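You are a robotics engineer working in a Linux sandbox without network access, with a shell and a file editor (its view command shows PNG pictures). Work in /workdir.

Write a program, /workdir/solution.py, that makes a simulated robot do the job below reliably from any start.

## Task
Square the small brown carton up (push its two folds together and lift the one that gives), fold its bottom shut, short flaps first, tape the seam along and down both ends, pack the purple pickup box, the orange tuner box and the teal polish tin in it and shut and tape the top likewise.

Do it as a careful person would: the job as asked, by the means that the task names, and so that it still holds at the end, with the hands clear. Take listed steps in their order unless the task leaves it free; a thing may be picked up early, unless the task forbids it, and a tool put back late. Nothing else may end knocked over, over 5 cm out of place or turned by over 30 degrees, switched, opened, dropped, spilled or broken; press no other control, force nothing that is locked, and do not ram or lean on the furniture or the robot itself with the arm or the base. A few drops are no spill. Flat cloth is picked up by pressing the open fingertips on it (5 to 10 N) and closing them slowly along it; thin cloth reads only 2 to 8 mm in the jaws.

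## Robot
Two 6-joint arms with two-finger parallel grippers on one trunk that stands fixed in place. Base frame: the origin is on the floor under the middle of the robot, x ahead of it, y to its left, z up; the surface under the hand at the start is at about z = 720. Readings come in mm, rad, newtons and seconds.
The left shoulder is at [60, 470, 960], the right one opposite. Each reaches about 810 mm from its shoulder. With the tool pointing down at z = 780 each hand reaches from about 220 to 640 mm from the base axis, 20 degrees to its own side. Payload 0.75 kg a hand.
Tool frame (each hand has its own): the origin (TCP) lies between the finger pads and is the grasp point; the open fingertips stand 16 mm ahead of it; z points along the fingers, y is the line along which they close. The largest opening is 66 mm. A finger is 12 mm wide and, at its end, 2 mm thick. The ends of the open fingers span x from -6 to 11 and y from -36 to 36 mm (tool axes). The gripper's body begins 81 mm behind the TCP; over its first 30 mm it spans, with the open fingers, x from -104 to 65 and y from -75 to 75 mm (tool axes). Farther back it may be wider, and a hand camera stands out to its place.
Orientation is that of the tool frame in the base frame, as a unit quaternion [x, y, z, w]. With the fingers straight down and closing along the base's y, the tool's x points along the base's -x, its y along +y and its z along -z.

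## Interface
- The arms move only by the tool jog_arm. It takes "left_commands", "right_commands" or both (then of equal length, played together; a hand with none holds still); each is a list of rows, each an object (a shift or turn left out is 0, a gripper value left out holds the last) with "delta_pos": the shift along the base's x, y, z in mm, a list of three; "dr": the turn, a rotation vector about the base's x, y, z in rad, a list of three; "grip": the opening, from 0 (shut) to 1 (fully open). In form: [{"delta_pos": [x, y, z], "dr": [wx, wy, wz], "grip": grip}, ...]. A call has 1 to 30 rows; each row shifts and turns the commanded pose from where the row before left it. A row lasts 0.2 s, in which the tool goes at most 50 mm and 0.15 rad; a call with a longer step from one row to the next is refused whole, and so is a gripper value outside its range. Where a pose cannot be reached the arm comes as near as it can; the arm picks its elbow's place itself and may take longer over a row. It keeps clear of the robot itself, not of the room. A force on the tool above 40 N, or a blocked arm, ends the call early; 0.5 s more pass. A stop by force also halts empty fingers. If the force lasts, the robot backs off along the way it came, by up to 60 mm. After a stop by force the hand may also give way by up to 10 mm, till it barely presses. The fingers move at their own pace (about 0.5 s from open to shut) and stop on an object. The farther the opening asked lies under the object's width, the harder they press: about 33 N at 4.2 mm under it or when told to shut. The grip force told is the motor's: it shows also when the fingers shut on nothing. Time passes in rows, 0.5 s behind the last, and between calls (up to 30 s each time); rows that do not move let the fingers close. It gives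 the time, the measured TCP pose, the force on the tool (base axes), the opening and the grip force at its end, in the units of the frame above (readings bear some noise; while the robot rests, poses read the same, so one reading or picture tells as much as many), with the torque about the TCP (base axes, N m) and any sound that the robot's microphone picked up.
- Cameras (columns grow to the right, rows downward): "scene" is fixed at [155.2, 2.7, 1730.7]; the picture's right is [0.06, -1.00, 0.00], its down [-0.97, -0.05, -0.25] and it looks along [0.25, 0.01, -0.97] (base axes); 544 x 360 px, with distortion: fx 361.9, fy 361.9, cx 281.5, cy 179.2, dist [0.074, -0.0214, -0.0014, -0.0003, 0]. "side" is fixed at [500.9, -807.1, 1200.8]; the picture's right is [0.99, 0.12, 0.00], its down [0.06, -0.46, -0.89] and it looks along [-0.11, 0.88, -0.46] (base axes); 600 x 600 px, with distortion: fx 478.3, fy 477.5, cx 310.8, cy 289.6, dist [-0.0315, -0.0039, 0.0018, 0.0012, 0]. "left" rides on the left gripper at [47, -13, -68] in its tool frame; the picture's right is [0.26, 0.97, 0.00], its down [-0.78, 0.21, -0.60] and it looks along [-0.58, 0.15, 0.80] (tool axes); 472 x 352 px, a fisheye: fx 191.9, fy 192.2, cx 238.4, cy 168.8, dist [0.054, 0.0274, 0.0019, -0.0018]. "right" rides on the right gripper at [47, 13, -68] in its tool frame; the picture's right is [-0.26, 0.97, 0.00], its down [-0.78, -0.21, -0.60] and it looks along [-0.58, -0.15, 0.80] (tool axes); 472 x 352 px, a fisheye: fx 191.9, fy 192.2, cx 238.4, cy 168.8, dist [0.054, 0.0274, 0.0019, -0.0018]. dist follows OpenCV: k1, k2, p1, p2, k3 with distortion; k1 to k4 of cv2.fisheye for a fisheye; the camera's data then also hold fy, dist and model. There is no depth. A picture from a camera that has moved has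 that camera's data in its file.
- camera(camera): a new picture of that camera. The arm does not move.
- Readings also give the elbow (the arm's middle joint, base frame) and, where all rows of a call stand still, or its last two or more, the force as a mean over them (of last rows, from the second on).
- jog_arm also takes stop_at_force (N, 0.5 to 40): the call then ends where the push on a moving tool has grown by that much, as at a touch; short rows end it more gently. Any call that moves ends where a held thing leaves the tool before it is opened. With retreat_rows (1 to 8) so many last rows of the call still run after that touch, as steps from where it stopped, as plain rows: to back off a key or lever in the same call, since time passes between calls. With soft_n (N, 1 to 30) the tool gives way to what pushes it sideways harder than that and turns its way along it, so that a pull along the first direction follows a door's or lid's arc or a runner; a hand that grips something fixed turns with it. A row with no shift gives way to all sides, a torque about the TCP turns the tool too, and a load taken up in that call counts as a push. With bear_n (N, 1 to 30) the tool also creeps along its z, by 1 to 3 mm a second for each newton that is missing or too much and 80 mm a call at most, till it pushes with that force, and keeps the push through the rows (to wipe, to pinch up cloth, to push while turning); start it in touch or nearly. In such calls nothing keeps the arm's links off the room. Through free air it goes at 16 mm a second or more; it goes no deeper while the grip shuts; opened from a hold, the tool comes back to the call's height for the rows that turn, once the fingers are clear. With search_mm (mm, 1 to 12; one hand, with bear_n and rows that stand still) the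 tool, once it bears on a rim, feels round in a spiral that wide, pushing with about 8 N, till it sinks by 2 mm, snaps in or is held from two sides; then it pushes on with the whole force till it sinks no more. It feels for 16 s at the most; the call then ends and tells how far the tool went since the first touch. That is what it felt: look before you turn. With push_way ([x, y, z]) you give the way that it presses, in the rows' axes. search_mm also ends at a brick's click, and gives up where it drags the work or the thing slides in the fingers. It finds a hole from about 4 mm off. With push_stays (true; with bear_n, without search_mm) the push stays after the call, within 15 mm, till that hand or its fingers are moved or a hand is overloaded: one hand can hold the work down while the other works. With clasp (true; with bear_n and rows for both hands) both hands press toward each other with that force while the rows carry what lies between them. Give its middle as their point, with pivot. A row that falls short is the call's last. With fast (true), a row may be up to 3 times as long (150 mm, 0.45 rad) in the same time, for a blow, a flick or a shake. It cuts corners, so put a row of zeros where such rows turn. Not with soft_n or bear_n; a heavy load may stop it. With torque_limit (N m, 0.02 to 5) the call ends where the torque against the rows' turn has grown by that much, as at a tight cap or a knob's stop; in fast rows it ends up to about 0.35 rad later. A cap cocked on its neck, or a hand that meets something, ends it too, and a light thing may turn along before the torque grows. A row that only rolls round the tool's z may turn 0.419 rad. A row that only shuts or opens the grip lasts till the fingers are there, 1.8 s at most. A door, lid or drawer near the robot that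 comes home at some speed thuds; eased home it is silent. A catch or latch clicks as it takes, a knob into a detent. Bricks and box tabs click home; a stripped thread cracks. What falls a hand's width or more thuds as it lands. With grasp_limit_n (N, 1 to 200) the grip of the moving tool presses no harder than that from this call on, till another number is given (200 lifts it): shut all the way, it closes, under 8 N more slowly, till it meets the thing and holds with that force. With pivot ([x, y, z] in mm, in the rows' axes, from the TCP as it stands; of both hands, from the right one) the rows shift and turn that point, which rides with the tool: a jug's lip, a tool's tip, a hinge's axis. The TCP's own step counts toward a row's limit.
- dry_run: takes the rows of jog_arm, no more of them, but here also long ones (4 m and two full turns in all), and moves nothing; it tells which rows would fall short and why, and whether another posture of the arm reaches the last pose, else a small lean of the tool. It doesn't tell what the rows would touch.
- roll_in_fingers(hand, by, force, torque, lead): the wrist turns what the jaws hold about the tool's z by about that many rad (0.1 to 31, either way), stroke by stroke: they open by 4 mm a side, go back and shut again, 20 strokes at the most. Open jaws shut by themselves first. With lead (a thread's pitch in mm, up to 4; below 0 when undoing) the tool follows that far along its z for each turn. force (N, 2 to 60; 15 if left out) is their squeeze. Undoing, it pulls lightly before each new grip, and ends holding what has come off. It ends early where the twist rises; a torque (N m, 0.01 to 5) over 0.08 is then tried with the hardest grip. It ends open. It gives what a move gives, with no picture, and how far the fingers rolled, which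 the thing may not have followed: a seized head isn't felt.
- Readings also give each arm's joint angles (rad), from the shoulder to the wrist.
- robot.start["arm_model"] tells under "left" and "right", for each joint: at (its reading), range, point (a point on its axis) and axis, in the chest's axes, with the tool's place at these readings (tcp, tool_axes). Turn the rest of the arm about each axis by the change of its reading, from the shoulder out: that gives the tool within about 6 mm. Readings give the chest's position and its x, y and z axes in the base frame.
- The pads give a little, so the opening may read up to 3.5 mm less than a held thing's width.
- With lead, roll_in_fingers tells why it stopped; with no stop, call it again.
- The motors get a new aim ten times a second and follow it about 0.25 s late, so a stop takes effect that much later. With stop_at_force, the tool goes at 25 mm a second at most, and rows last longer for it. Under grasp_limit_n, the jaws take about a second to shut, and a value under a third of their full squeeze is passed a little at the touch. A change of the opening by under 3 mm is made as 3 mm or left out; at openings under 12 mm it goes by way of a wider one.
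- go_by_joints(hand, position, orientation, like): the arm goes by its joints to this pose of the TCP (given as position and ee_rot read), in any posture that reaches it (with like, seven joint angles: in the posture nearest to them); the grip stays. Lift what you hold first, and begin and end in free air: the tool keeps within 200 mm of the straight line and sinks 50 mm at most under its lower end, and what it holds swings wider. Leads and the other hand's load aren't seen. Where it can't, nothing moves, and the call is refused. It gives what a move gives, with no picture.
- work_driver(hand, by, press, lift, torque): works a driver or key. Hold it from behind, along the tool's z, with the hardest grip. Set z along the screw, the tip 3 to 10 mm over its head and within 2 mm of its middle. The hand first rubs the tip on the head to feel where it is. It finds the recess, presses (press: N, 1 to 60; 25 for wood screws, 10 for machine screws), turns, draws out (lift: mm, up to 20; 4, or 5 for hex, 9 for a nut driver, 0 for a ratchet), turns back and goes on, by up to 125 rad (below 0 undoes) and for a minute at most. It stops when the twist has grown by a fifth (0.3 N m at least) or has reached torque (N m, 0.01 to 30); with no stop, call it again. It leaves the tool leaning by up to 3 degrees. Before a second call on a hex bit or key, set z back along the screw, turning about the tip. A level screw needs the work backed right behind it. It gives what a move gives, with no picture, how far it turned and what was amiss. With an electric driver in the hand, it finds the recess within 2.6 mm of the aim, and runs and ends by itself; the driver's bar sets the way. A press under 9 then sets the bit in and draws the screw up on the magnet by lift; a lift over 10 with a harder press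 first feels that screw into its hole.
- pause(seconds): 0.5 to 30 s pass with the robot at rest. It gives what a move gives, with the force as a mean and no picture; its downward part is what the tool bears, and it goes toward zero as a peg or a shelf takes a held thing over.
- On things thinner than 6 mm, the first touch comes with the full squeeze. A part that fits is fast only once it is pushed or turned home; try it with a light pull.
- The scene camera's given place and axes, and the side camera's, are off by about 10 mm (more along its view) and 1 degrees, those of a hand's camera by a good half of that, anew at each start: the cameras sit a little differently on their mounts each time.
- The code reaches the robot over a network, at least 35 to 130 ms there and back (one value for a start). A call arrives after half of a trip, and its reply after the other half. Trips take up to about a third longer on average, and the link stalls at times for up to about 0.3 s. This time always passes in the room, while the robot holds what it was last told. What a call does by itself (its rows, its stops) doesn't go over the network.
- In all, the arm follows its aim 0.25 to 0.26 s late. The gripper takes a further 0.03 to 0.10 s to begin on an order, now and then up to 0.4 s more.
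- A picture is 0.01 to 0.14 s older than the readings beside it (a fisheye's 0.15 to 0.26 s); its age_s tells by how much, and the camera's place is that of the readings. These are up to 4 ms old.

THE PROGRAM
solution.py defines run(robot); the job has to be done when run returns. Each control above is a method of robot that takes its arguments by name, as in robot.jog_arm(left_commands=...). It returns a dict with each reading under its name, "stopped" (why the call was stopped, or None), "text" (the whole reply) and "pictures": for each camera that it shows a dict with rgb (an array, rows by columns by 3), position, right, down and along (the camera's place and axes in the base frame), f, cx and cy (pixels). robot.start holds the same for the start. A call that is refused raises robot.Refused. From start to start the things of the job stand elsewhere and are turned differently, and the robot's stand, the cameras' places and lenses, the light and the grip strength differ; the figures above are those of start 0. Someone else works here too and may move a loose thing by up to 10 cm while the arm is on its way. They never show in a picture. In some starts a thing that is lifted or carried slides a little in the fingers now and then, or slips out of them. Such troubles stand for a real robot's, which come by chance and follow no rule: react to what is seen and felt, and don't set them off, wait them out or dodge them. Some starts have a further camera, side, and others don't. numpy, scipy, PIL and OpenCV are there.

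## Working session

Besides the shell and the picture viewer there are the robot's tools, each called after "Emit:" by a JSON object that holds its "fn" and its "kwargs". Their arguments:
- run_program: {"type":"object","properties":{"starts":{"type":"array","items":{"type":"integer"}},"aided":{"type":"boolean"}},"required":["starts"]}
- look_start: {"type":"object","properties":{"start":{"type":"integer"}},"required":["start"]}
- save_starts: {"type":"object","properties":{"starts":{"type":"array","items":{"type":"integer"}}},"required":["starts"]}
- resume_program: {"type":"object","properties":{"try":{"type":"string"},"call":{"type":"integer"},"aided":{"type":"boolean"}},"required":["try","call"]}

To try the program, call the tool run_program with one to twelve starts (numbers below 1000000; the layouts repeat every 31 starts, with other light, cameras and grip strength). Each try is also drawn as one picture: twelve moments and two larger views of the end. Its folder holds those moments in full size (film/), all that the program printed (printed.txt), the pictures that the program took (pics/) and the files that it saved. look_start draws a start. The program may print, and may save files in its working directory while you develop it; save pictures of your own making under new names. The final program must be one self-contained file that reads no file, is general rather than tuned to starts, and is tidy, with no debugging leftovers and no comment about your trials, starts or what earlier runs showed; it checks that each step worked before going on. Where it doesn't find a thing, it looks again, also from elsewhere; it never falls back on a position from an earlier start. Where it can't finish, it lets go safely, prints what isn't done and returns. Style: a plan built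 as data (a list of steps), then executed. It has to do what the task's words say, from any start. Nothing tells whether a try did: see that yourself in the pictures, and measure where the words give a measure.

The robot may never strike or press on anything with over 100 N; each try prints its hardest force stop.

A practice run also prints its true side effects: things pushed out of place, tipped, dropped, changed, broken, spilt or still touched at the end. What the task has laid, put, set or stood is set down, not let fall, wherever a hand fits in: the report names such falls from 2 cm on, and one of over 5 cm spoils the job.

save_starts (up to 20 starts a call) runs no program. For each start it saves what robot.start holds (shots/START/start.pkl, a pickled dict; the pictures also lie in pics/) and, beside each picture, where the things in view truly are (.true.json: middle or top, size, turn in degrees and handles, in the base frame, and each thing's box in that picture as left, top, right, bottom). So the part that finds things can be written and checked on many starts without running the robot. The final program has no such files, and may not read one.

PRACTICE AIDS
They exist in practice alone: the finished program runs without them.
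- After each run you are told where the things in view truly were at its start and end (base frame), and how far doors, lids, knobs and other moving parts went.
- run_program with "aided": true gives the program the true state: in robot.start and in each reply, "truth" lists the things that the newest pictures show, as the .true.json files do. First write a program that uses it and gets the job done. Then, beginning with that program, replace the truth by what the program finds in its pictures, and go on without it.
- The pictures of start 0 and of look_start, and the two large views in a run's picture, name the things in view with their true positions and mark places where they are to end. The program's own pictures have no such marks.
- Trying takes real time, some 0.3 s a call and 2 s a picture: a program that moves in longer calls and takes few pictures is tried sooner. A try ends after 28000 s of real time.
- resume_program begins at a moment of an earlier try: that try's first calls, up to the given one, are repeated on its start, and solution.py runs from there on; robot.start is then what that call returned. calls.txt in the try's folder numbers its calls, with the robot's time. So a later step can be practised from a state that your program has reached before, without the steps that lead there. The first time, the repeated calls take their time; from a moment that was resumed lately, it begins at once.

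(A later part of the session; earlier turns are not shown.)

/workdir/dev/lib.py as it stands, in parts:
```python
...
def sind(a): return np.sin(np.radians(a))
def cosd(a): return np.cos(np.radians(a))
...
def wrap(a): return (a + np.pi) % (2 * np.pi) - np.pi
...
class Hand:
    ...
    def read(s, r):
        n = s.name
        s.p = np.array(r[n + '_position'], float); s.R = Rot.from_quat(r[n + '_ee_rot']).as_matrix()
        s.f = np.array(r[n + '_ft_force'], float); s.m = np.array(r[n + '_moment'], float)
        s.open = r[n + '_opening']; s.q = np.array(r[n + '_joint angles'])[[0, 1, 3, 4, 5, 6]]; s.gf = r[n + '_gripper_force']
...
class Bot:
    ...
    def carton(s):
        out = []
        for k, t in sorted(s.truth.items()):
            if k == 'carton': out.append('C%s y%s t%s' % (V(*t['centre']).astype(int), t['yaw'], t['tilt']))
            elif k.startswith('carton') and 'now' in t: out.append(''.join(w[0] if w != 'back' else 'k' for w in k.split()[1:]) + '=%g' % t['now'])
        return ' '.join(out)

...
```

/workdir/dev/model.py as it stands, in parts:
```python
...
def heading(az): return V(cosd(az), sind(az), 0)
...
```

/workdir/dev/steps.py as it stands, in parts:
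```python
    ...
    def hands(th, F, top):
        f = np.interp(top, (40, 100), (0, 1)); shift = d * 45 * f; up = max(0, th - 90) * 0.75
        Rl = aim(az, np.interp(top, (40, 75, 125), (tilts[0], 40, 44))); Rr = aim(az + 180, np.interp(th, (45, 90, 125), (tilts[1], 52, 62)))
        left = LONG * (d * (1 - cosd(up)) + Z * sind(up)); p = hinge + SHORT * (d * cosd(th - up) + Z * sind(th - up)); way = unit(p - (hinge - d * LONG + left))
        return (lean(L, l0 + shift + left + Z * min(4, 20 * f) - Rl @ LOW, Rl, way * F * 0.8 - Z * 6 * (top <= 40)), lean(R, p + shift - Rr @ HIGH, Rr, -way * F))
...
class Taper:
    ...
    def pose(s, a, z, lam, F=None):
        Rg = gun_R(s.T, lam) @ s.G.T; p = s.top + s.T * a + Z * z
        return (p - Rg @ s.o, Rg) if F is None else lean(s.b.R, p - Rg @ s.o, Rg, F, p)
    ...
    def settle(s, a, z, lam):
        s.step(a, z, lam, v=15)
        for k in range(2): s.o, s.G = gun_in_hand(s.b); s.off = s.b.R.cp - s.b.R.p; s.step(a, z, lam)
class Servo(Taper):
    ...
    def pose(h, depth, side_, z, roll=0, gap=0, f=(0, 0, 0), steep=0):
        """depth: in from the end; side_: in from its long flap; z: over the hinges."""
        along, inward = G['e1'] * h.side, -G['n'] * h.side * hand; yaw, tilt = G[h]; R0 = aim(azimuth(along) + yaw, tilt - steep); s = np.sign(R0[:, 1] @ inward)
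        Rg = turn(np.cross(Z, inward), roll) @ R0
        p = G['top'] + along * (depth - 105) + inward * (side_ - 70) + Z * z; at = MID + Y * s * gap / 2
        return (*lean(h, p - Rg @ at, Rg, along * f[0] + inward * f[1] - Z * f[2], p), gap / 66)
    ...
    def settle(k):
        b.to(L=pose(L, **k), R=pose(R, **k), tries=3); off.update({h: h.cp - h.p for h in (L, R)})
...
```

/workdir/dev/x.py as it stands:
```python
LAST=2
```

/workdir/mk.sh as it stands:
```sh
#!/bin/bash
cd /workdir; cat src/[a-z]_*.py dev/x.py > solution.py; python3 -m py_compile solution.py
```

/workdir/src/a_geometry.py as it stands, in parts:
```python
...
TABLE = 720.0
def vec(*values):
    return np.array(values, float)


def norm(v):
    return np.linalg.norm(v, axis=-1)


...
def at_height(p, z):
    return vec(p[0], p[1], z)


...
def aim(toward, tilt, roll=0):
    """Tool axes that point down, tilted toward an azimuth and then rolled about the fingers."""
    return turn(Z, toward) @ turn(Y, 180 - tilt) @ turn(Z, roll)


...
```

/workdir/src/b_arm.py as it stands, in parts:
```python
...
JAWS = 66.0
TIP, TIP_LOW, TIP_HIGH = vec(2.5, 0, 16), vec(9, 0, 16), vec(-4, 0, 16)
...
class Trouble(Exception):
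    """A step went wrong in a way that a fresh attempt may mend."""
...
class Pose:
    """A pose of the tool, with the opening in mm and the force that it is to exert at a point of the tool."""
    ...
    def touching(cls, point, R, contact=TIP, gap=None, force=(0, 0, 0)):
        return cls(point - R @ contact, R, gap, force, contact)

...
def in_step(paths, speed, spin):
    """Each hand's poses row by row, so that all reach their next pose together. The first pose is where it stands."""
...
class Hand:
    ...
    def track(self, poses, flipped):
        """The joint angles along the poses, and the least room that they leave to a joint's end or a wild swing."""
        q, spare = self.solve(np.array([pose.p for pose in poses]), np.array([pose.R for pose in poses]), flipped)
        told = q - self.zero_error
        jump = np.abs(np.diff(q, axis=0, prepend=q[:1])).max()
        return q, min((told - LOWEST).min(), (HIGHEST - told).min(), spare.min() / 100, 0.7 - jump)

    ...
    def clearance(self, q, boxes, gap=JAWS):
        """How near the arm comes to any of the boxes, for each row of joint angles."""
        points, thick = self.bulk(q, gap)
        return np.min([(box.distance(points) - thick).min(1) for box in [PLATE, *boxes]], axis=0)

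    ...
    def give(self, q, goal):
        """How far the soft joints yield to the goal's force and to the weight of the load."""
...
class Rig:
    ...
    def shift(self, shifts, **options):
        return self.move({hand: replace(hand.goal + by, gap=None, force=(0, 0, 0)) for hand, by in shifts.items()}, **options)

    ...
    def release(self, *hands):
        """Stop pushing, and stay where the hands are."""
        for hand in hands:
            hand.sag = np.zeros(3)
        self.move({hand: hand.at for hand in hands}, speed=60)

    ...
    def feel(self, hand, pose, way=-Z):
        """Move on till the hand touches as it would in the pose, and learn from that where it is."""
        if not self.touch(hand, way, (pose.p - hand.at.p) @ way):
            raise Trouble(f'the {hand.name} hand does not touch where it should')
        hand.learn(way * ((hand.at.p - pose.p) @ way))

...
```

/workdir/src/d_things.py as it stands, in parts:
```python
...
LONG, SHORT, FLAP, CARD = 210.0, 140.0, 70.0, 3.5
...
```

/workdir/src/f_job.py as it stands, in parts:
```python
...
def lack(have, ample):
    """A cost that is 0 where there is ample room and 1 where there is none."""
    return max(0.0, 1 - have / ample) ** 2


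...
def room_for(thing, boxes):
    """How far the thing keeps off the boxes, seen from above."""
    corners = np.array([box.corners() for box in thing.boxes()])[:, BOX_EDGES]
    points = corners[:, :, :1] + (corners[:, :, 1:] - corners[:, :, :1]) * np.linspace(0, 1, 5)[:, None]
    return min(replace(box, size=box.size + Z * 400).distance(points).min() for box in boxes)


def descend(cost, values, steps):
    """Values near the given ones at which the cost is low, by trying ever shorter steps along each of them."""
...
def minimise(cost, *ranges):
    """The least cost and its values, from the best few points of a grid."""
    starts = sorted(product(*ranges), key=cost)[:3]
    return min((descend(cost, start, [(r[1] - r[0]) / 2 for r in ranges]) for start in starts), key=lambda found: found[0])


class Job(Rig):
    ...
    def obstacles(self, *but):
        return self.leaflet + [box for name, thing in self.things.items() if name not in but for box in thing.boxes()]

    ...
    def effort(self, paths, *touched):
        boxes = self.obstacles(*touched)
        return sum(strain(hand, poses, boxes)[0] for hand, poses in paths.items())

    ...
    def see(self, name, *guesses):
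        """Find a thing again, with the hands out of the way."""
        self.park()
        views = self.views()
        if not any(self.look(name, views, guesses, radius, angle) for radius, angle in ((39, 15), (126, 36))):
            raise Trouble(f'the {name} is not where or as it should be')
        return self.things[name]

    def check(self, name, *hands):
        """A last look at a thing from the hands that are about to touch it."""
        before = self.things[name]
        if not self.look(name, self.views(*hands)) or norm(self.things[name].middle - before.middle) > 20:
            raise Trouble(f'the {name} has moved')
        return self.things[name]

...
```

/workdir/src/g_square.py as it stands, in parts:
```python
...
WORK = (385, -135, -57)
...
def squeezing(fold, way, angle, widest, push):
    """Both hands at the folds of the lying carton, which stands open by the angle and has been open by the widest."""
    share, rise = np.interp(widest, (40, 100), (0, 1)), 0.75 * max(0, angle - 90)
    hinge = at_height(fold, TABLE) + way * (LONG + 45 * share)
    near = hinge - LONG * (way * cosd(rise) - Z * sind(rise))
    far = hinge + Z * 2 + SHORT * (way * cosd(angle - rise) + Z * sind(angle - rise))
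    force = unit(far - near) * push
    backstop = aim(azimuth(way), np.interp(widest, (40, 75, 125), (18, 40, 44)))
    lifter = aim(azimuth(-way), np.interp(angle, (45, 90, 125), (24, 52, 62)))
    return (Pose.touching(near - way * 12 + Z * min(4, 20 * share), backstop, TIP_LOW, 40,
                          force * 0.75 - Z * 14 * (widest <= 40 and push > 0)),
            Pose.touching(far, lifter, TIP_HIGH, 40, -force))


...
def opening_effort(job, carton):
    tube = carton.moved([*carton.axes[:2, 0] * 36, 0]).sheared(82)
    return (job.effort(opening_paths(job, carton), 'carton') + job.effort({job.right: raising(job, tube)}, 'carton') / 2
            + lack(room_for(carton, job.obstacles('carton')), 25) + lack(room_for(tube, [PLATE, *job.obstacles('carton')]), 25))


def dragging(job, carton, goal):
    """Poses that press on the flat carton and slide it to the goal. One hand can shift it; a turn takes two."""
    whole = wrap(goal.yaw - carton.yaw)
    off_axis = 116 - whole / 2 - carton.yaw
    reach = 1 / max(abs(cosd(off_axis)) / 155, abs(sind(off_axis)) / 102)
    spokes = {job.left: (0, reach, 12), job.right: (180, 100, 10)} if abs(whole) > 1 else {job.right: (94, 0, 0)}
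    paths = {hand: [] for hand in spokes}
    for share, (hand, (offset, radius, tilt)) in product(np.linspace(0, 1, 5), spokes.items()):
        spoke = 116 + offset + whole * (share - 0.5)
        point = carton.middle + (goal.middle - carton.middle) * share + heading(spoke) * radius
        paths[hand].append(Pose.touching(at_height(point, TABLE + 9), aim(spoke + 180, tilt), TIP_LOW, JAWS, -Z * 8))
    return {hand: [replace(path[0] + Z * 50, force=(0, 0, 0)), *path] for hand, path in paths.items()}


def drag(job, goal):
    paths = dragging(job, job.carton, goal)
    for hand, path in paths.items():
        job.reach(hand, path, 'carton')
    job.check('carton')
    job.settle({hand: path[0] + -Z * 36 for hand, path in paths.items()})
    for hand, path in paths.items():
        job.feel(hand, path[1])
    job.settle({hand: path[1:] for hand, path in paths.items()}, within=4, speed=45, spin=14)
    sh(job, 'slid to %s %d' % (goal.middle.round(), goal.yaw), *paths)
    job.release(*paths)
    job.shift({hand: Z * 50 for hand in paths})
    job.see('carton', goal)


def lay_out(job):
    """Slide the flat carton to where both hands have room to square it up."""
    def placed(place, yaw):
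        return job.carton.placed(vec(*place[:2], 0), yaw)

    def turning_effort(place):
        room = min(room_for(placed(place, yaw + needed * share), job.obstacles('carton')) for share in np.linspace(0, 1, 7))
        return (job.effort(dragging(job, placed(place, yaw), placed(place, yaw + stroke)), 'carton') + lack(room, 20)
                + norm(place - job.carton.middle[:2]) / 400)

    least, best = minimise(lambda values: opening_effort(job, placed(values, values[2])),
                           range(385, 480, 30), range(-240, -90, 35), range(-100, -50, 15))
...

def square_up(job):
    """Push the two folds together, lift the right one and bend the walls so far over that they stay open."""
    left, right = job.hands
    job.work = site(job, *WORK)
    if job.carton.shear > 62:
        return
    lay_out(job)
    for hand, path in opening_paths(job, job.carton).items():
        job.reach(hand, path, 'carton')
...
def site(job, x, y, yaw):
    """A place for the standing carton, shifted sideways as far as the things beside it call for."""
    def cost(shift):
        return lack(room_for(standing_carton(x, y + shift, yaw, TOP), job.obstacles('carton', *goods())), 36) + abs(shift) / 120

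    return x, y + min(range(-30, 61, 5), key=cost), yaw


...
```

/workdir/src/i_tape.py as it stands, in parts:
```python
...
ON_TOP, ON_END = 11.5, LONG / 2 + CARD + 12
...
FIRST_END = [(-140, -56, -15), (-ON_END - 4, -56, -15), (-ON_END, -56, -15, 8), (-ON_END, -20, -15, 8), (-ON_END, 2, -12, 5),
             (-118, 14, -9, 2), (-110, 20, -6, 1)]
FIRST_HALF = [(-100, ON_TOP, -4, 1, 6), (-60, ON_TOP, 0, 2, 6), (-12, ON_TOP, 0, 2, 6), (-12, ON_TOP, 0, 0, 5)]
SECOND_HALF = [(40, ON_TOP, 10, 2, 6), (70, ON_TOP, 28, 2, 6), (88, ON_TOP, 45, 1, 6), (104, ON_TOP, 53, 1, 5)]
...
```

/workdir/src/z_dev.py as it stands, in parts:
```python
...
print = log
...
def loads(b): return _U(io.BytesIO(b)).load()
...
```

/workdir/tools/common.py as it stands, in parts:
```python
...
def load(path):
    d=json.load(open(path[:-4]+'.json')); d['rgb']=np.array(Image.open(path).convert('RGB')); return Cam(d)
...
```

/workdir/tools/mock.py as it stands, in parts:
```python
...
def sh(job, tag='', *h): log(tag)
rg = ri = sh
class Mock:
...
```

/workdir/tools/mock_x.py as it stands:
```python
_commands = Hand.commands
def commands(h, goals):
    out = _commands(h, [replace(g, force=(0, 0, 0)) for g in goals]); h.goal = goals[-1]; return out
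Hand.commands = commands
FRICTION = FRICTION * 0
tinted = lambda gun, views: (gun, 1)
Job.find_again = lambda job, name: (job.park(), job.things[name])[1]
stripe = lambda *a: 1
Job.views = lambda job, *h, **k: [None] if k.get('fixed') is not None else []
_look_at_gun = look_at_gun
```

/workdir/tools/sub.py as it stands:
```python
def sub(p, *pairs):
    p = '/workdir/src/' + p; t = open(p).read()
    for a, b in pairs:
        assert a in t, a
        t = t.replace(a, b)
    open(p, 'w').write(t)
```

```bash
cd /workdir; grep -E "slid|best" runs/077_start36*/log.txt | cut -c1-160 | head -9; sed -n '60,80p' tools/mock.py; cat tools/env3.py
```

```text
48  best [490 -152.5 -85] 1.6 now 21.3
58 slid to [375 -190 726] -76 r e[8 -7 0] f[0 5 10] C[381 -196 726] d-77 th2
76 slid to [375 -190 726] -84 l e[-1 0 -1] f[-7 5 11] r e[1 -2 0] f[6 1 3] C[378 -193 726] d-84 th2
92 slid to [490 -152 726] -83 r e[-2 4 0] f[0 4 11] C[484 -153 726] d-79 th2
106 slid to [390 -180 726] -79 r e[1 -2 0] f[2 2 -1] C[406 -175 726] d-95 th2
118 slid to [390 -195 726] -94 r e[1 -1 0] f[4 4 3] C[397 -191 726] d-98 th2
137 slid to [385 -195 726] -85 l e[-6 -3 -2] f[1 6 7] r e[1 2 0] f[6 -1 5] C[385 -197 726] d-83 th2
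150 slid to [490 -152 726] -83 r e[0 2 0] f[-8 -3 17] C[489 -151 726] d-79 th2
165 slid to [390 -180 726] -78 r e[1 0 2] f[-3 -2 1] C[427 -169 726] d-92 th2
    try:
        job.park()
        if FIRST > 1: job.things['carton'] = STATES[FIRST]
        for what, do, *a in PLAN[FIRST:LAST]:
            M.what = str(PLAN.index((what, do, *a))); log('==', what); do(job, *a); ts.append(int(M.t))
    except Trouble as e: print(s, 'TROUBLE', what, e, [(f.name, f.lineno) for f in traceback.extract_tb(e.__traceback__)[1:4]])
    print(s, '|', ts[-1:],  *sorted(M.faults, key=str), *['%s:%d' % (' '.join(k), v) for k, v in M.near.items()])
exec(open('/workdir/tools/t_lay.py').read().split("if __name__")[0])
L = pickle.load(open('/workdir/view/layouts.pkl', 'rb')); S = pickle.load(open('/workdir/view/surveys.pkl', 'rb'))
def job_for(s):
    class Rb: pass
    r = Rb(); r.start = start(s); job = Job(r); job.things, job.leaflet = dict(L[s][0]), L[s][1]
    for d in SURVEYS:
        if d.endswith('start%d' % s): job.things = true_things(last_truth(d))
    if 'gun' not in job.things: job.things['gun'] = Gun(vec(0, 0, TABLE + 29), np.eye(3)).placed(vec(420, -490, 0), 0)
    return job

def why(h, P, job, *but):
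    st = in_step({h: P}, 200, 50)[h]; q, room = max((h.track(st, f) for f in (0, 1)), key=lambda r: r[1]); cl = h.clearance(q, job.obstacles('carton', *but), max(p.gap or 0 for p in P))
    k = int(np.argmax([norm(p.force) for p in st]))
    return 'room%.2f cl%d@%d/%d str%d jump%.2f q5[%d %d]' % (room, cl.min(), cl.argmin(), len(cl), norm(h.pose(q[k] + h.give(q[k], st[k])).p - h.pose(q[k]).p), np.abs(np.diff(q, axis=0)).max(), *np.degrees([q[:, 4].min(), q[:, 4].max()]))
```

```bash
cd /workdir; cat tools/env2.py | head -30; cat tools/env4.py; cat tools/sub.py; head -12 tools/t_lay.py
```

```text
import glob as _g, json, pickle, os, sys, time
for _f in sorted(_g.glob('/workdir/src/[a-y]_*.py')): exec(compile(open(_f).read(), _f, 'exec'), globals())
np.set_printoptions(precision=1, suppress=True, linewidth=200)
def start(s): return pickle.load(open(f'/workdir/shots/{s}/start.pkl', 'rb'))
def truth0(s):
    t = {}
    for c in ['scene', 'side', 'left', 'right']:
        for th in json.load(open(f'/workdir/shots/{s}/pics/000_{c}.true.json'))['things']: t[th['name'].replace('small brown ', '')] = th
    return t
def draw(view, cam, outline, scale=2, im=None, colour=(0, 255, 255)):
    if im is None: im = cv2.resize(view.rgb, None, fx=scale, fy=scale, interpolation=cv2.INTER_CUBIC)
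    _, _, px, n = outline.pieces(view, cam, 5)
    for p in (px + 0.5) * scale - 0.5: cv2.circle(im, (int(p[0] * 16), int(p[1] * 16)), 14, colour, -1, cv2.LINE_AA, 4)
    return im
def sheet(ims, cols, path='/workdir/view/m.png'):
    h = max(i.shape[0] for i in ims); w = max(i.shape[1] for i in ims); o = np.zeros((h * -(-len(ims) // cols), w * cols, 3), np.uint8)
    for k, i in enumerate(ims): o[k // cols * h:k // cols * h + i.shape[0], k % cols * w:k % cols * w + i.shape[1]] = i
    cv2.imwrite(path, o[..., ::-1])
def label(im, t): im = np.ascontiguousarray(im); cv2.putText(im, str(t), (3, 13), 0, 0.45, (255, 255, 0)); return im
NAMES = {'carton': 'carton', 'board': 'order board', 'purple box': 'purple pickup box', 'orange box': 'orange tuner box', 'tin': 'teal polish tin', 'gun': 'red tape gun'}
def true_carton(T, shear=90, still=False):
    T = {k[7:]: t for k, t in T.items() if k.startswith('carton ') and 'pivot' in t}
    n = max(t.get('n', 0) for t in T.values()); T = {k: t for k, t in T.items() if t.get('n', 0) == n or still}
    th = [180 - t['now'] if k == 'back wall' else t['now'] for k, t in T.items() if k.endswith('wall')]
    m = Carton(vec(0, 0, 0), np.eye(3), th[0] if th else shear, np.zeros((2, 4))); A, B = [], []; g = m.slant; o = np.cross(g, Z)
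    for k, t in T.items():
        w = k.split()
        if w[1] == 'wall': p, ax = m.at(*{'right': (1, -1), 'back': (1, 1), 'left': (-1, 1)}[w[0]]), Z
        else:
            e = 1 if w[1] == 'bottom' else -1; m.bends[(e + 1) // 2, ['front', 'right', 'back', 'left'].index(w[0])] = t['now']
exec(open('/workdir/tools/env2.py').read())
_z = open('/workdir/src/z_dev.py').read()
exec(_z[_z.index('def true_carton'):_z.index('def true_things')]); exec(_z[_z.index('def gun_true'):_z.index('def true_gun')])
def job_of(d):
    m = pickle.load(open(d + '/marks.pkl', 'rb')); return loads(m[max(m)][1])
def shots(d, *ns):
    job = job_of(d); V = []
    for n in ns:
        f, = _g.glob('%s/s%04d_*.pkl' % (d, n)); v, t = shot(f, None, job.errors); V.append(v); job.left, job.right = job.hands = loads(pickle.load(open(f, 'rb'))[2])
    return job, V, t
def crop(im, px, half, scale):
    x, y = (np.asarray(px) * scale).astype(int); im = cv2.copyMakeBorder(im, half, half, half, half, cv2.BORDER_CONSTANT); x = np.clip(x, 0, im.shape[1] - 2 * half); y = np.clip(y, 0, im.shape[0] - 2 * half); return im[y:y + 2 * half, x:x + 2 * half]
def sub(p, *pairs):
    p = '/workdir/src/' + p; t = open(p).read()
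    for a, b in pairs:
        assert a in t, a
        t = t.replace(a, b)
    open(p, 'w').write(t)
exec(open('/workdir/tools/env2.py').read())
def plan_view(things, leaf, extra=()):
    im = np.full((150, 290, 3), 40, np.uint8)
    def px(p): return np.round(np.c_[(520 - p[:, 1]) / 4.3, (760 - p[:, 0]) / 4.3] * 16).astype(np.int32)
    for k, t in things.items():
        for b in t.boxes(): cv2.fillConvexPoly(im, cv2.convexHull(px(b.corners())), {'carton': (200, 160, 90), 'board': (130, 110, 70), 'gun': (220, 40, 40), 'tin': (0, 200, 200), 'purple box': (160, 60, 200), 'orange box': (255, 140, 0)}[k], cv2.LINE_AA, 4)
    for b in leaf: c = b.corners(); cv2.fillConvexPoly(im, cv2.convexHull(px(c[c[:, 2] < 800])), (255, 255, 255), cv2.LINE_AA, 4)
    cv2.fillConvexPoly(im, cv2.convexHull(px(PLATE.corners())), (90, 90, 90), cv2.LINE_AA, 4)
    cv2.line(im, (121, 0), (121, 150), (0, 120, 0)); cv2.line(im, (0, 84), (290, 84), (0, 120, 0)); cv2.rectangle(im, (0, 0), (289, 149), (0, 0, 0)); return im
def layout(s):
    r = start(s); t = {}
    for k in range(s, 200, 31):
```

```bash
cd /workdir; cat > tools/env5.py <<'E'
exec(open('/workdir/tools/env4.py').read())
def log(*a): print(*a)
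def sh(*a): pass
rg = ri = rs = sh
def mark(d, k):
    d, = _g.glob('/workdir/runs/' + d); m = pickle.load(open(d + '/marks.pkl', 'rb')); return next(loads(v[1]) for v in m.values() if v[0] == k)
def why(h, P, job, *but):
    st = in_step({h: P}, 200, 50)[h]; q, room = max((h.track(st, f) for f in (0, 1)), key=lambda r: r[1]); cl = h.clearance(q, job.obstacles('carton', *but), max(p.gap or 0 for p in P))
    k = int(np.argmax([norm(p.force) for p in st]))
    return 'room%.2f cl%d@%d/%d str%d jump%.2f q5[%d %d]' % (room, cl.min(), cl.argmin(), len(cl), norm(h.pose(q[k] + h.give(q[k], st[k])).p - h.pose(q[k]).p), np.abs(np.diff(q, axis=0)).max(), *np.degrees([q[:, 4].min(), q[:, 4].max()]))
E
cat > /tmp/t.py <<'E'
exec(open('/workdir/tools/env5.py').read())
job = mark('076_start48', 1); c = job.carton
P = lambda place, yaw: c.placed(vec(*place[:2], 0), yaw)
yaw, needed, stroke = c.yaw, wrap(-94.4 - c.yaw), 45
print(c.middle, c.yaw, needed)
for hub in [c.middle[:2], (400, -150), (380, -140), (340, -140), (340, -180), (380, -180), (420,-180)]:
    room = min(room_for(P(hub, yaw + needed * s), job.obstacles('carton')) for s in np.linspace(0, 1, 7))
    d = dragging(job, P(hub, yaw), P(hub, yaw + stroke))
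    print(hub, 'room %.0f' % room, [(round(job.effort({h: p}, 'carton'), 2), why(h, p, job)) for h, p in d.items()])
job = mark('077_start36', 1); c = job.carton
for p in [(490, -152, -85), (484, -153, -79), (484, -150, -85), (490, -152, -79), (490, -140, -79), (500, -140, -79), (484, -153, -90)]: print(p, round(opening_effort(job, P(p, p[2])), 2))
E
python3 /tmp/t.py
```

```text
[ 361.9 -147.7  726. ] 128.78996524356288 136.81003475643712
[ 361.9 -147.7] room -3 [(np.float64(3.56), 'room0.37 cl-22@10/11 str13 jump0.18 q5[37 48]'), (np.float64(0.0), 'room0.46 cl95@10/11 str7 jump0.10 q5[30 51]')]
(400, -150) room -20 [(np.float64(0.71), 'room0.29 cl3@10/11 str14 jump0.17 q5[40 53]'), (np.float64(0.0), 'room0.37 cl60@10/11 str8 jump0.10 q5[34 56]')]
(380, -140) room -3 [(np.float64(2.63), 'room0.35 cl-15@10/11 str13 jump0.18 q5[37 49]'), (np.float64(0.0), 'room0.41 cl80@10/11 str8 jump0.10 q5[32 54]')]
(340, -140) room -19 [(np.float64(7.63), 'room0.40 cl-44@10/11 str12 jump0.18 q5[34 45]'), (np.float64(0.0), 'room0.49 cl89@2/11 str7 jump0.10 q5[27 48]')]
(340, -180) room 17 [(np.float64(7.63), 'room0.29 cl-44@10/11 str14 jump0.17 q5[40 50]'), (np.float64(0.0), 'room0.54 cl89@2/11 str6 jump0.09 q5[26 46]')]
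(380, -180) room -6 [(np.float64(2.63), 'room0.25 cl-15@10/11 str14 jump0.17 q5[43 55]'), (np.float64(0.0), 'room0.46 cl74@10/11 str7 jump0.09 q5[31 51]')]
(420, -180) room -43 [(np.float64(0.03), 'room0.16 cl23@10/11 str15 jump0.16 q5[47 60]'), (np.float64(0.0), 'room0.36 cl37@10/11 str8 jump0.09 q5[36 57]')]Traceback (most recent call last):
  File "/tmp/t.py", line 11, in <module>
    for p in [(490, -152, -85), (484, -153, -79), (484, -150, -85), (490, -152, -79), (490, -140, -79), (500, -140, -79), (484, -153, -90)]: print(p, round(opening_effort(job, P(p, p[2])), 2))
                                                                                                                                                            ~~~~~~~~~~~~~~^^^^^^^^^^^^^^^^^
  File "/workdir/src/g_square.py", line 47, in opening_effort
    return (job.effort(opening_paths(job, carton), 'carton') + job.effort({job.right: raising(job, tube)}, 'carton') / 2
                                                                                      ~~~~~~~^^^^^^^^^^^
  File "/workdir/src/g_square.py", line 35, in raising
    out, goal = carton.axes[:, 2], standing_carton(*job.work, BOTTOM).moved([0, 0, 180])
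                                                    ^^^^^^^^
AttributeError: 'Job' object has no attribute 'work'
```

```bash
cd /workdir; cat > /tmp/e.py <<'E'
exec(open('/workdir/tools/sub.py').read())
t = open('/workdir/src/g_square.py').read()
a, b = t.index('def dragging'), t.index('def square_up')
new = '''def dragging(job, carton, goal):
    """The cost and the poses of pressing on the flat carton and sliding it to the goal. A turn takes both hands."""
    def paths(bearing):
        off_axis = bearing - whole / 2 - carton.yaw
        reach = 1 / max(abs(cosd(off_axis)) / 155, abs(sind(off_axis)) / 102)
        spokes = {job.left: (0, reach, 12), job.right: (180, 100, 10)} if abs(whole) > 1 else {job.right: (94, 0, 0)}
        poses = {hand: [] for hand in spokes}
        for share, (hand, (offset, radius, tilt)) in product(np.linspace(0, 1, 5), spokes.items()):
            spoke = bearing + offset + whole * (share - 0.5)
            point = at_height(carton.middle + (goal.middle - carton.middle) * share + heading(spoke) * radius, TABLE + 9)
            poses[hand].append(Pose.touching(point, aim(spoke + 180, tilt), TIP_LOW, JAWS, -Z * (8 if radius else 13)))
        poses = {hand: [replace(path[0] + Z * 50, force=(0, 0, 0)), *path] for hand, path in poses.items()}
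        return job.effort(poses, 'carton') + abs(bearing - 116) / 200, poses

    whole = wrap(goal.yaw - carton.yaw)
    return min(map(paths, (116, 102, 88)), key=lambda option: option[0])


def drag(job, goal):
    _, paths = dragging(job, job.carton, goal)
    for hand, path in paths.items():
        job.reach(hand, path, 'carton')
    job.check('carton')
    job.settle({hand: path[0] + -Z * 36 for hand, path in paths.items()})
    for hand, path in paths.items():
        job.feel(hand, path[1])
    job.settle({hand: path[1:] for hand, path in paths.items()}, within=4, speed=45, spin=14)
    sh(job, 'slid to %s %d' % (goal.middle.round(), goal.yaw), *paths)
    job.release(*paths)
    job.shift({hand: Z * 50 for hand in paths})
    job.see('carton', goal)


def lay_out(job):
    """Slide the flat carton to where both hands have room to square it up."""
    def placed(place, yaw):
        return job.carton.placed(vec(*place[:2], 0), yaw)

    def turning_effort(place):
        room = min(room_for(placed(place, yaw + needed * share), job.obstacles('carton')) for share in np.linspace(0, 1, 7))
        return dragging(job, placed(place, yaw), placed(place, yaw + stroke))[0] + lack(room, 20) + norm(place - here) / 400

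    least, best = minimise(lambda values: opening_effort(job, placed(values, values[2])),
                           range(385, 480, 30), range(-240, -90, 35), range(-100, -50, 15))
    log('  best', best, round(least, 2), 'now', round(opening_effort(job, job.carton), 2))
    for slack in np.linspace(0.15, 1, 14):
        here, yaw, needed = job.carton.middle[:2], job.carton.yaw, wrap(best[2] - job.carton.yaw)
        stroke = np.clip(needed, -45, 45)
        if not job.carton.flat or opening_effort(job, job.carton) < least + slack:
            return
        cost, place = descend(lambda place: opening_effort(job, placed(place, yaw)), best[:2], (16, 16))
        if cost < least + slack - 0.05 or abs(needed) < 3:
            if norm(here - place) < 8:
                return
            drag(job, placed(place, yaw))
        elif needed == stroke and dragging(job, job.carton, placed(best, best[2]))[0] < 0.6:
            drag(job, placed(best, best[2]))
        else:
            cost, hub = minimise(turning_effort, range(300, 440, 40), range(-220, -80, 40))
            drag(job, placed(hub, yaw + stroke * (norm(here - hub) < 16 or turning_effort(here) < cost + 0.3)))
    raise Trouble('the flat carton does not slide as it should')


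'''
open('/workdir/src/g_square.py', 'w').write(t[:a] + new + t[b:])
sub('g_square.py',
 ("""    near = hinge - LONG * (way * cosd(rise) - Z * sind(rise))
    far = hinge + Z * 2 + SHORT""", """    hang = Z * np.interp(angle, (45, 70), (0, 10))
    near = hinge + hang / 2 - LONG * (way * cosd(rise) - Z * sind(rise))
    far = hinge + hang + Z * 2 + SHORT"""),
 ("(24, 52, 62)", "(24, 56, 66)"))
sub('i_tape.py',
 ("(-118, 14, -9, 2), (-110, 20, -6, 1)]", "(-118, 16, -9, 2), (-108, 24, -6, 2), (-88, 21, -4, 3)]"),
 ("FIRST_HALF = [(-100, ON_TOP, -4, 1, 6), (-60,", "FIRST_HALF = [(-84, ON_TOP, -3, 3, 6), (-60,"))
E
python3 /tmp/e.py; cat > /tmp/t.py <<'E'
exec(open('/workdir/tools/env5.py').read())
job = mark('077_start36', 1); c = job.carton; job.work = site(job, *WORK)
P = lambda place, yaw: c.placed(vec(*place[:2], 0), yaw)
for p in [(490, -152, -85), (484, -153, -79), (484, -150, -85), (490, -152, -79), (490, -140, -79), (500, -140, -79), (484, -153, -90)]: print(p, round(opening_effort(job, P(p, p[2])), 2))
E
python3 /tmp/t.py; time A=1 B=3 python3 tools/mock.py -v 17 5 | cut -c1-150 | grep -E "best|slid|\|"
```

```text
(490, -152, -85) 1.52
(484, -153, -79) 2.09
(484, -150, -85) 1.65
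(490, -152, -79) 2.3
(490, -140, -79) 2.74
(500, -140, -79) 3.0
(484, -153, -90) 2.05
      best [ 441.2 -170.   -92.5] 0.17 now 440.11
    slid to [ 370. -160.  726.] 129
    slid to [ 370. -160.  726.] 174
    slid to [ 370. -165.  726.] -140
    slid to [ 380. -170.  726.] -95
    slid to [ 421. -178.  726.] -95Traceback (most recent call last):
  File "/workdir/tools/mock.py", line 64, in <module>
    M.what = str(PLAN.index((what, do, *a))); log('==', what); do(job, *a); ts.append(int(M.t))
                                                               ~~^^^^^^^^^
  File "/workdir/src/g_square.py", line 144, in square_up
    rs(job, 'th%d' % part[-1][0])
    ^^
NameError: name 'rs' is not defined. Did you mean: 'os'?

real	0m28.240s
user	0m28.362s
sys	0m0.047s
```

```bash
cd /workdir; sed -i 's/^rg = ri = sh$/rg = ri = rs = sh/' tools/mock.py; echo "RETRY=1; ATTEMPTS=2" > dev/x.py; ./mk.sh; cat > tools/first.sh <<'E'
#!/bin/bash
# for each start of the newest run (or run $1): the last step reached and the first troubles
cd /workdir; N=${1:-$(ls runs | tail -1 | cut -d_ -f1)}
for R in runs/${N}_*; do echo "# $R: $(grep -E '^[0-9]+ == ' $R/log.txt | tail -1 | cut -c1-90)"; grep -E -m${M:-4} -B${B:-0} "TROUBLE|REFUSED|thud|Traceback|^[0-9]+ (letting|[a-z ]+: )" $R/log.txt | grep -v "^--" | cut -c1-${W:-200}; done
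E
chmod +x tools/first.sh
```

```text
(no output)
```

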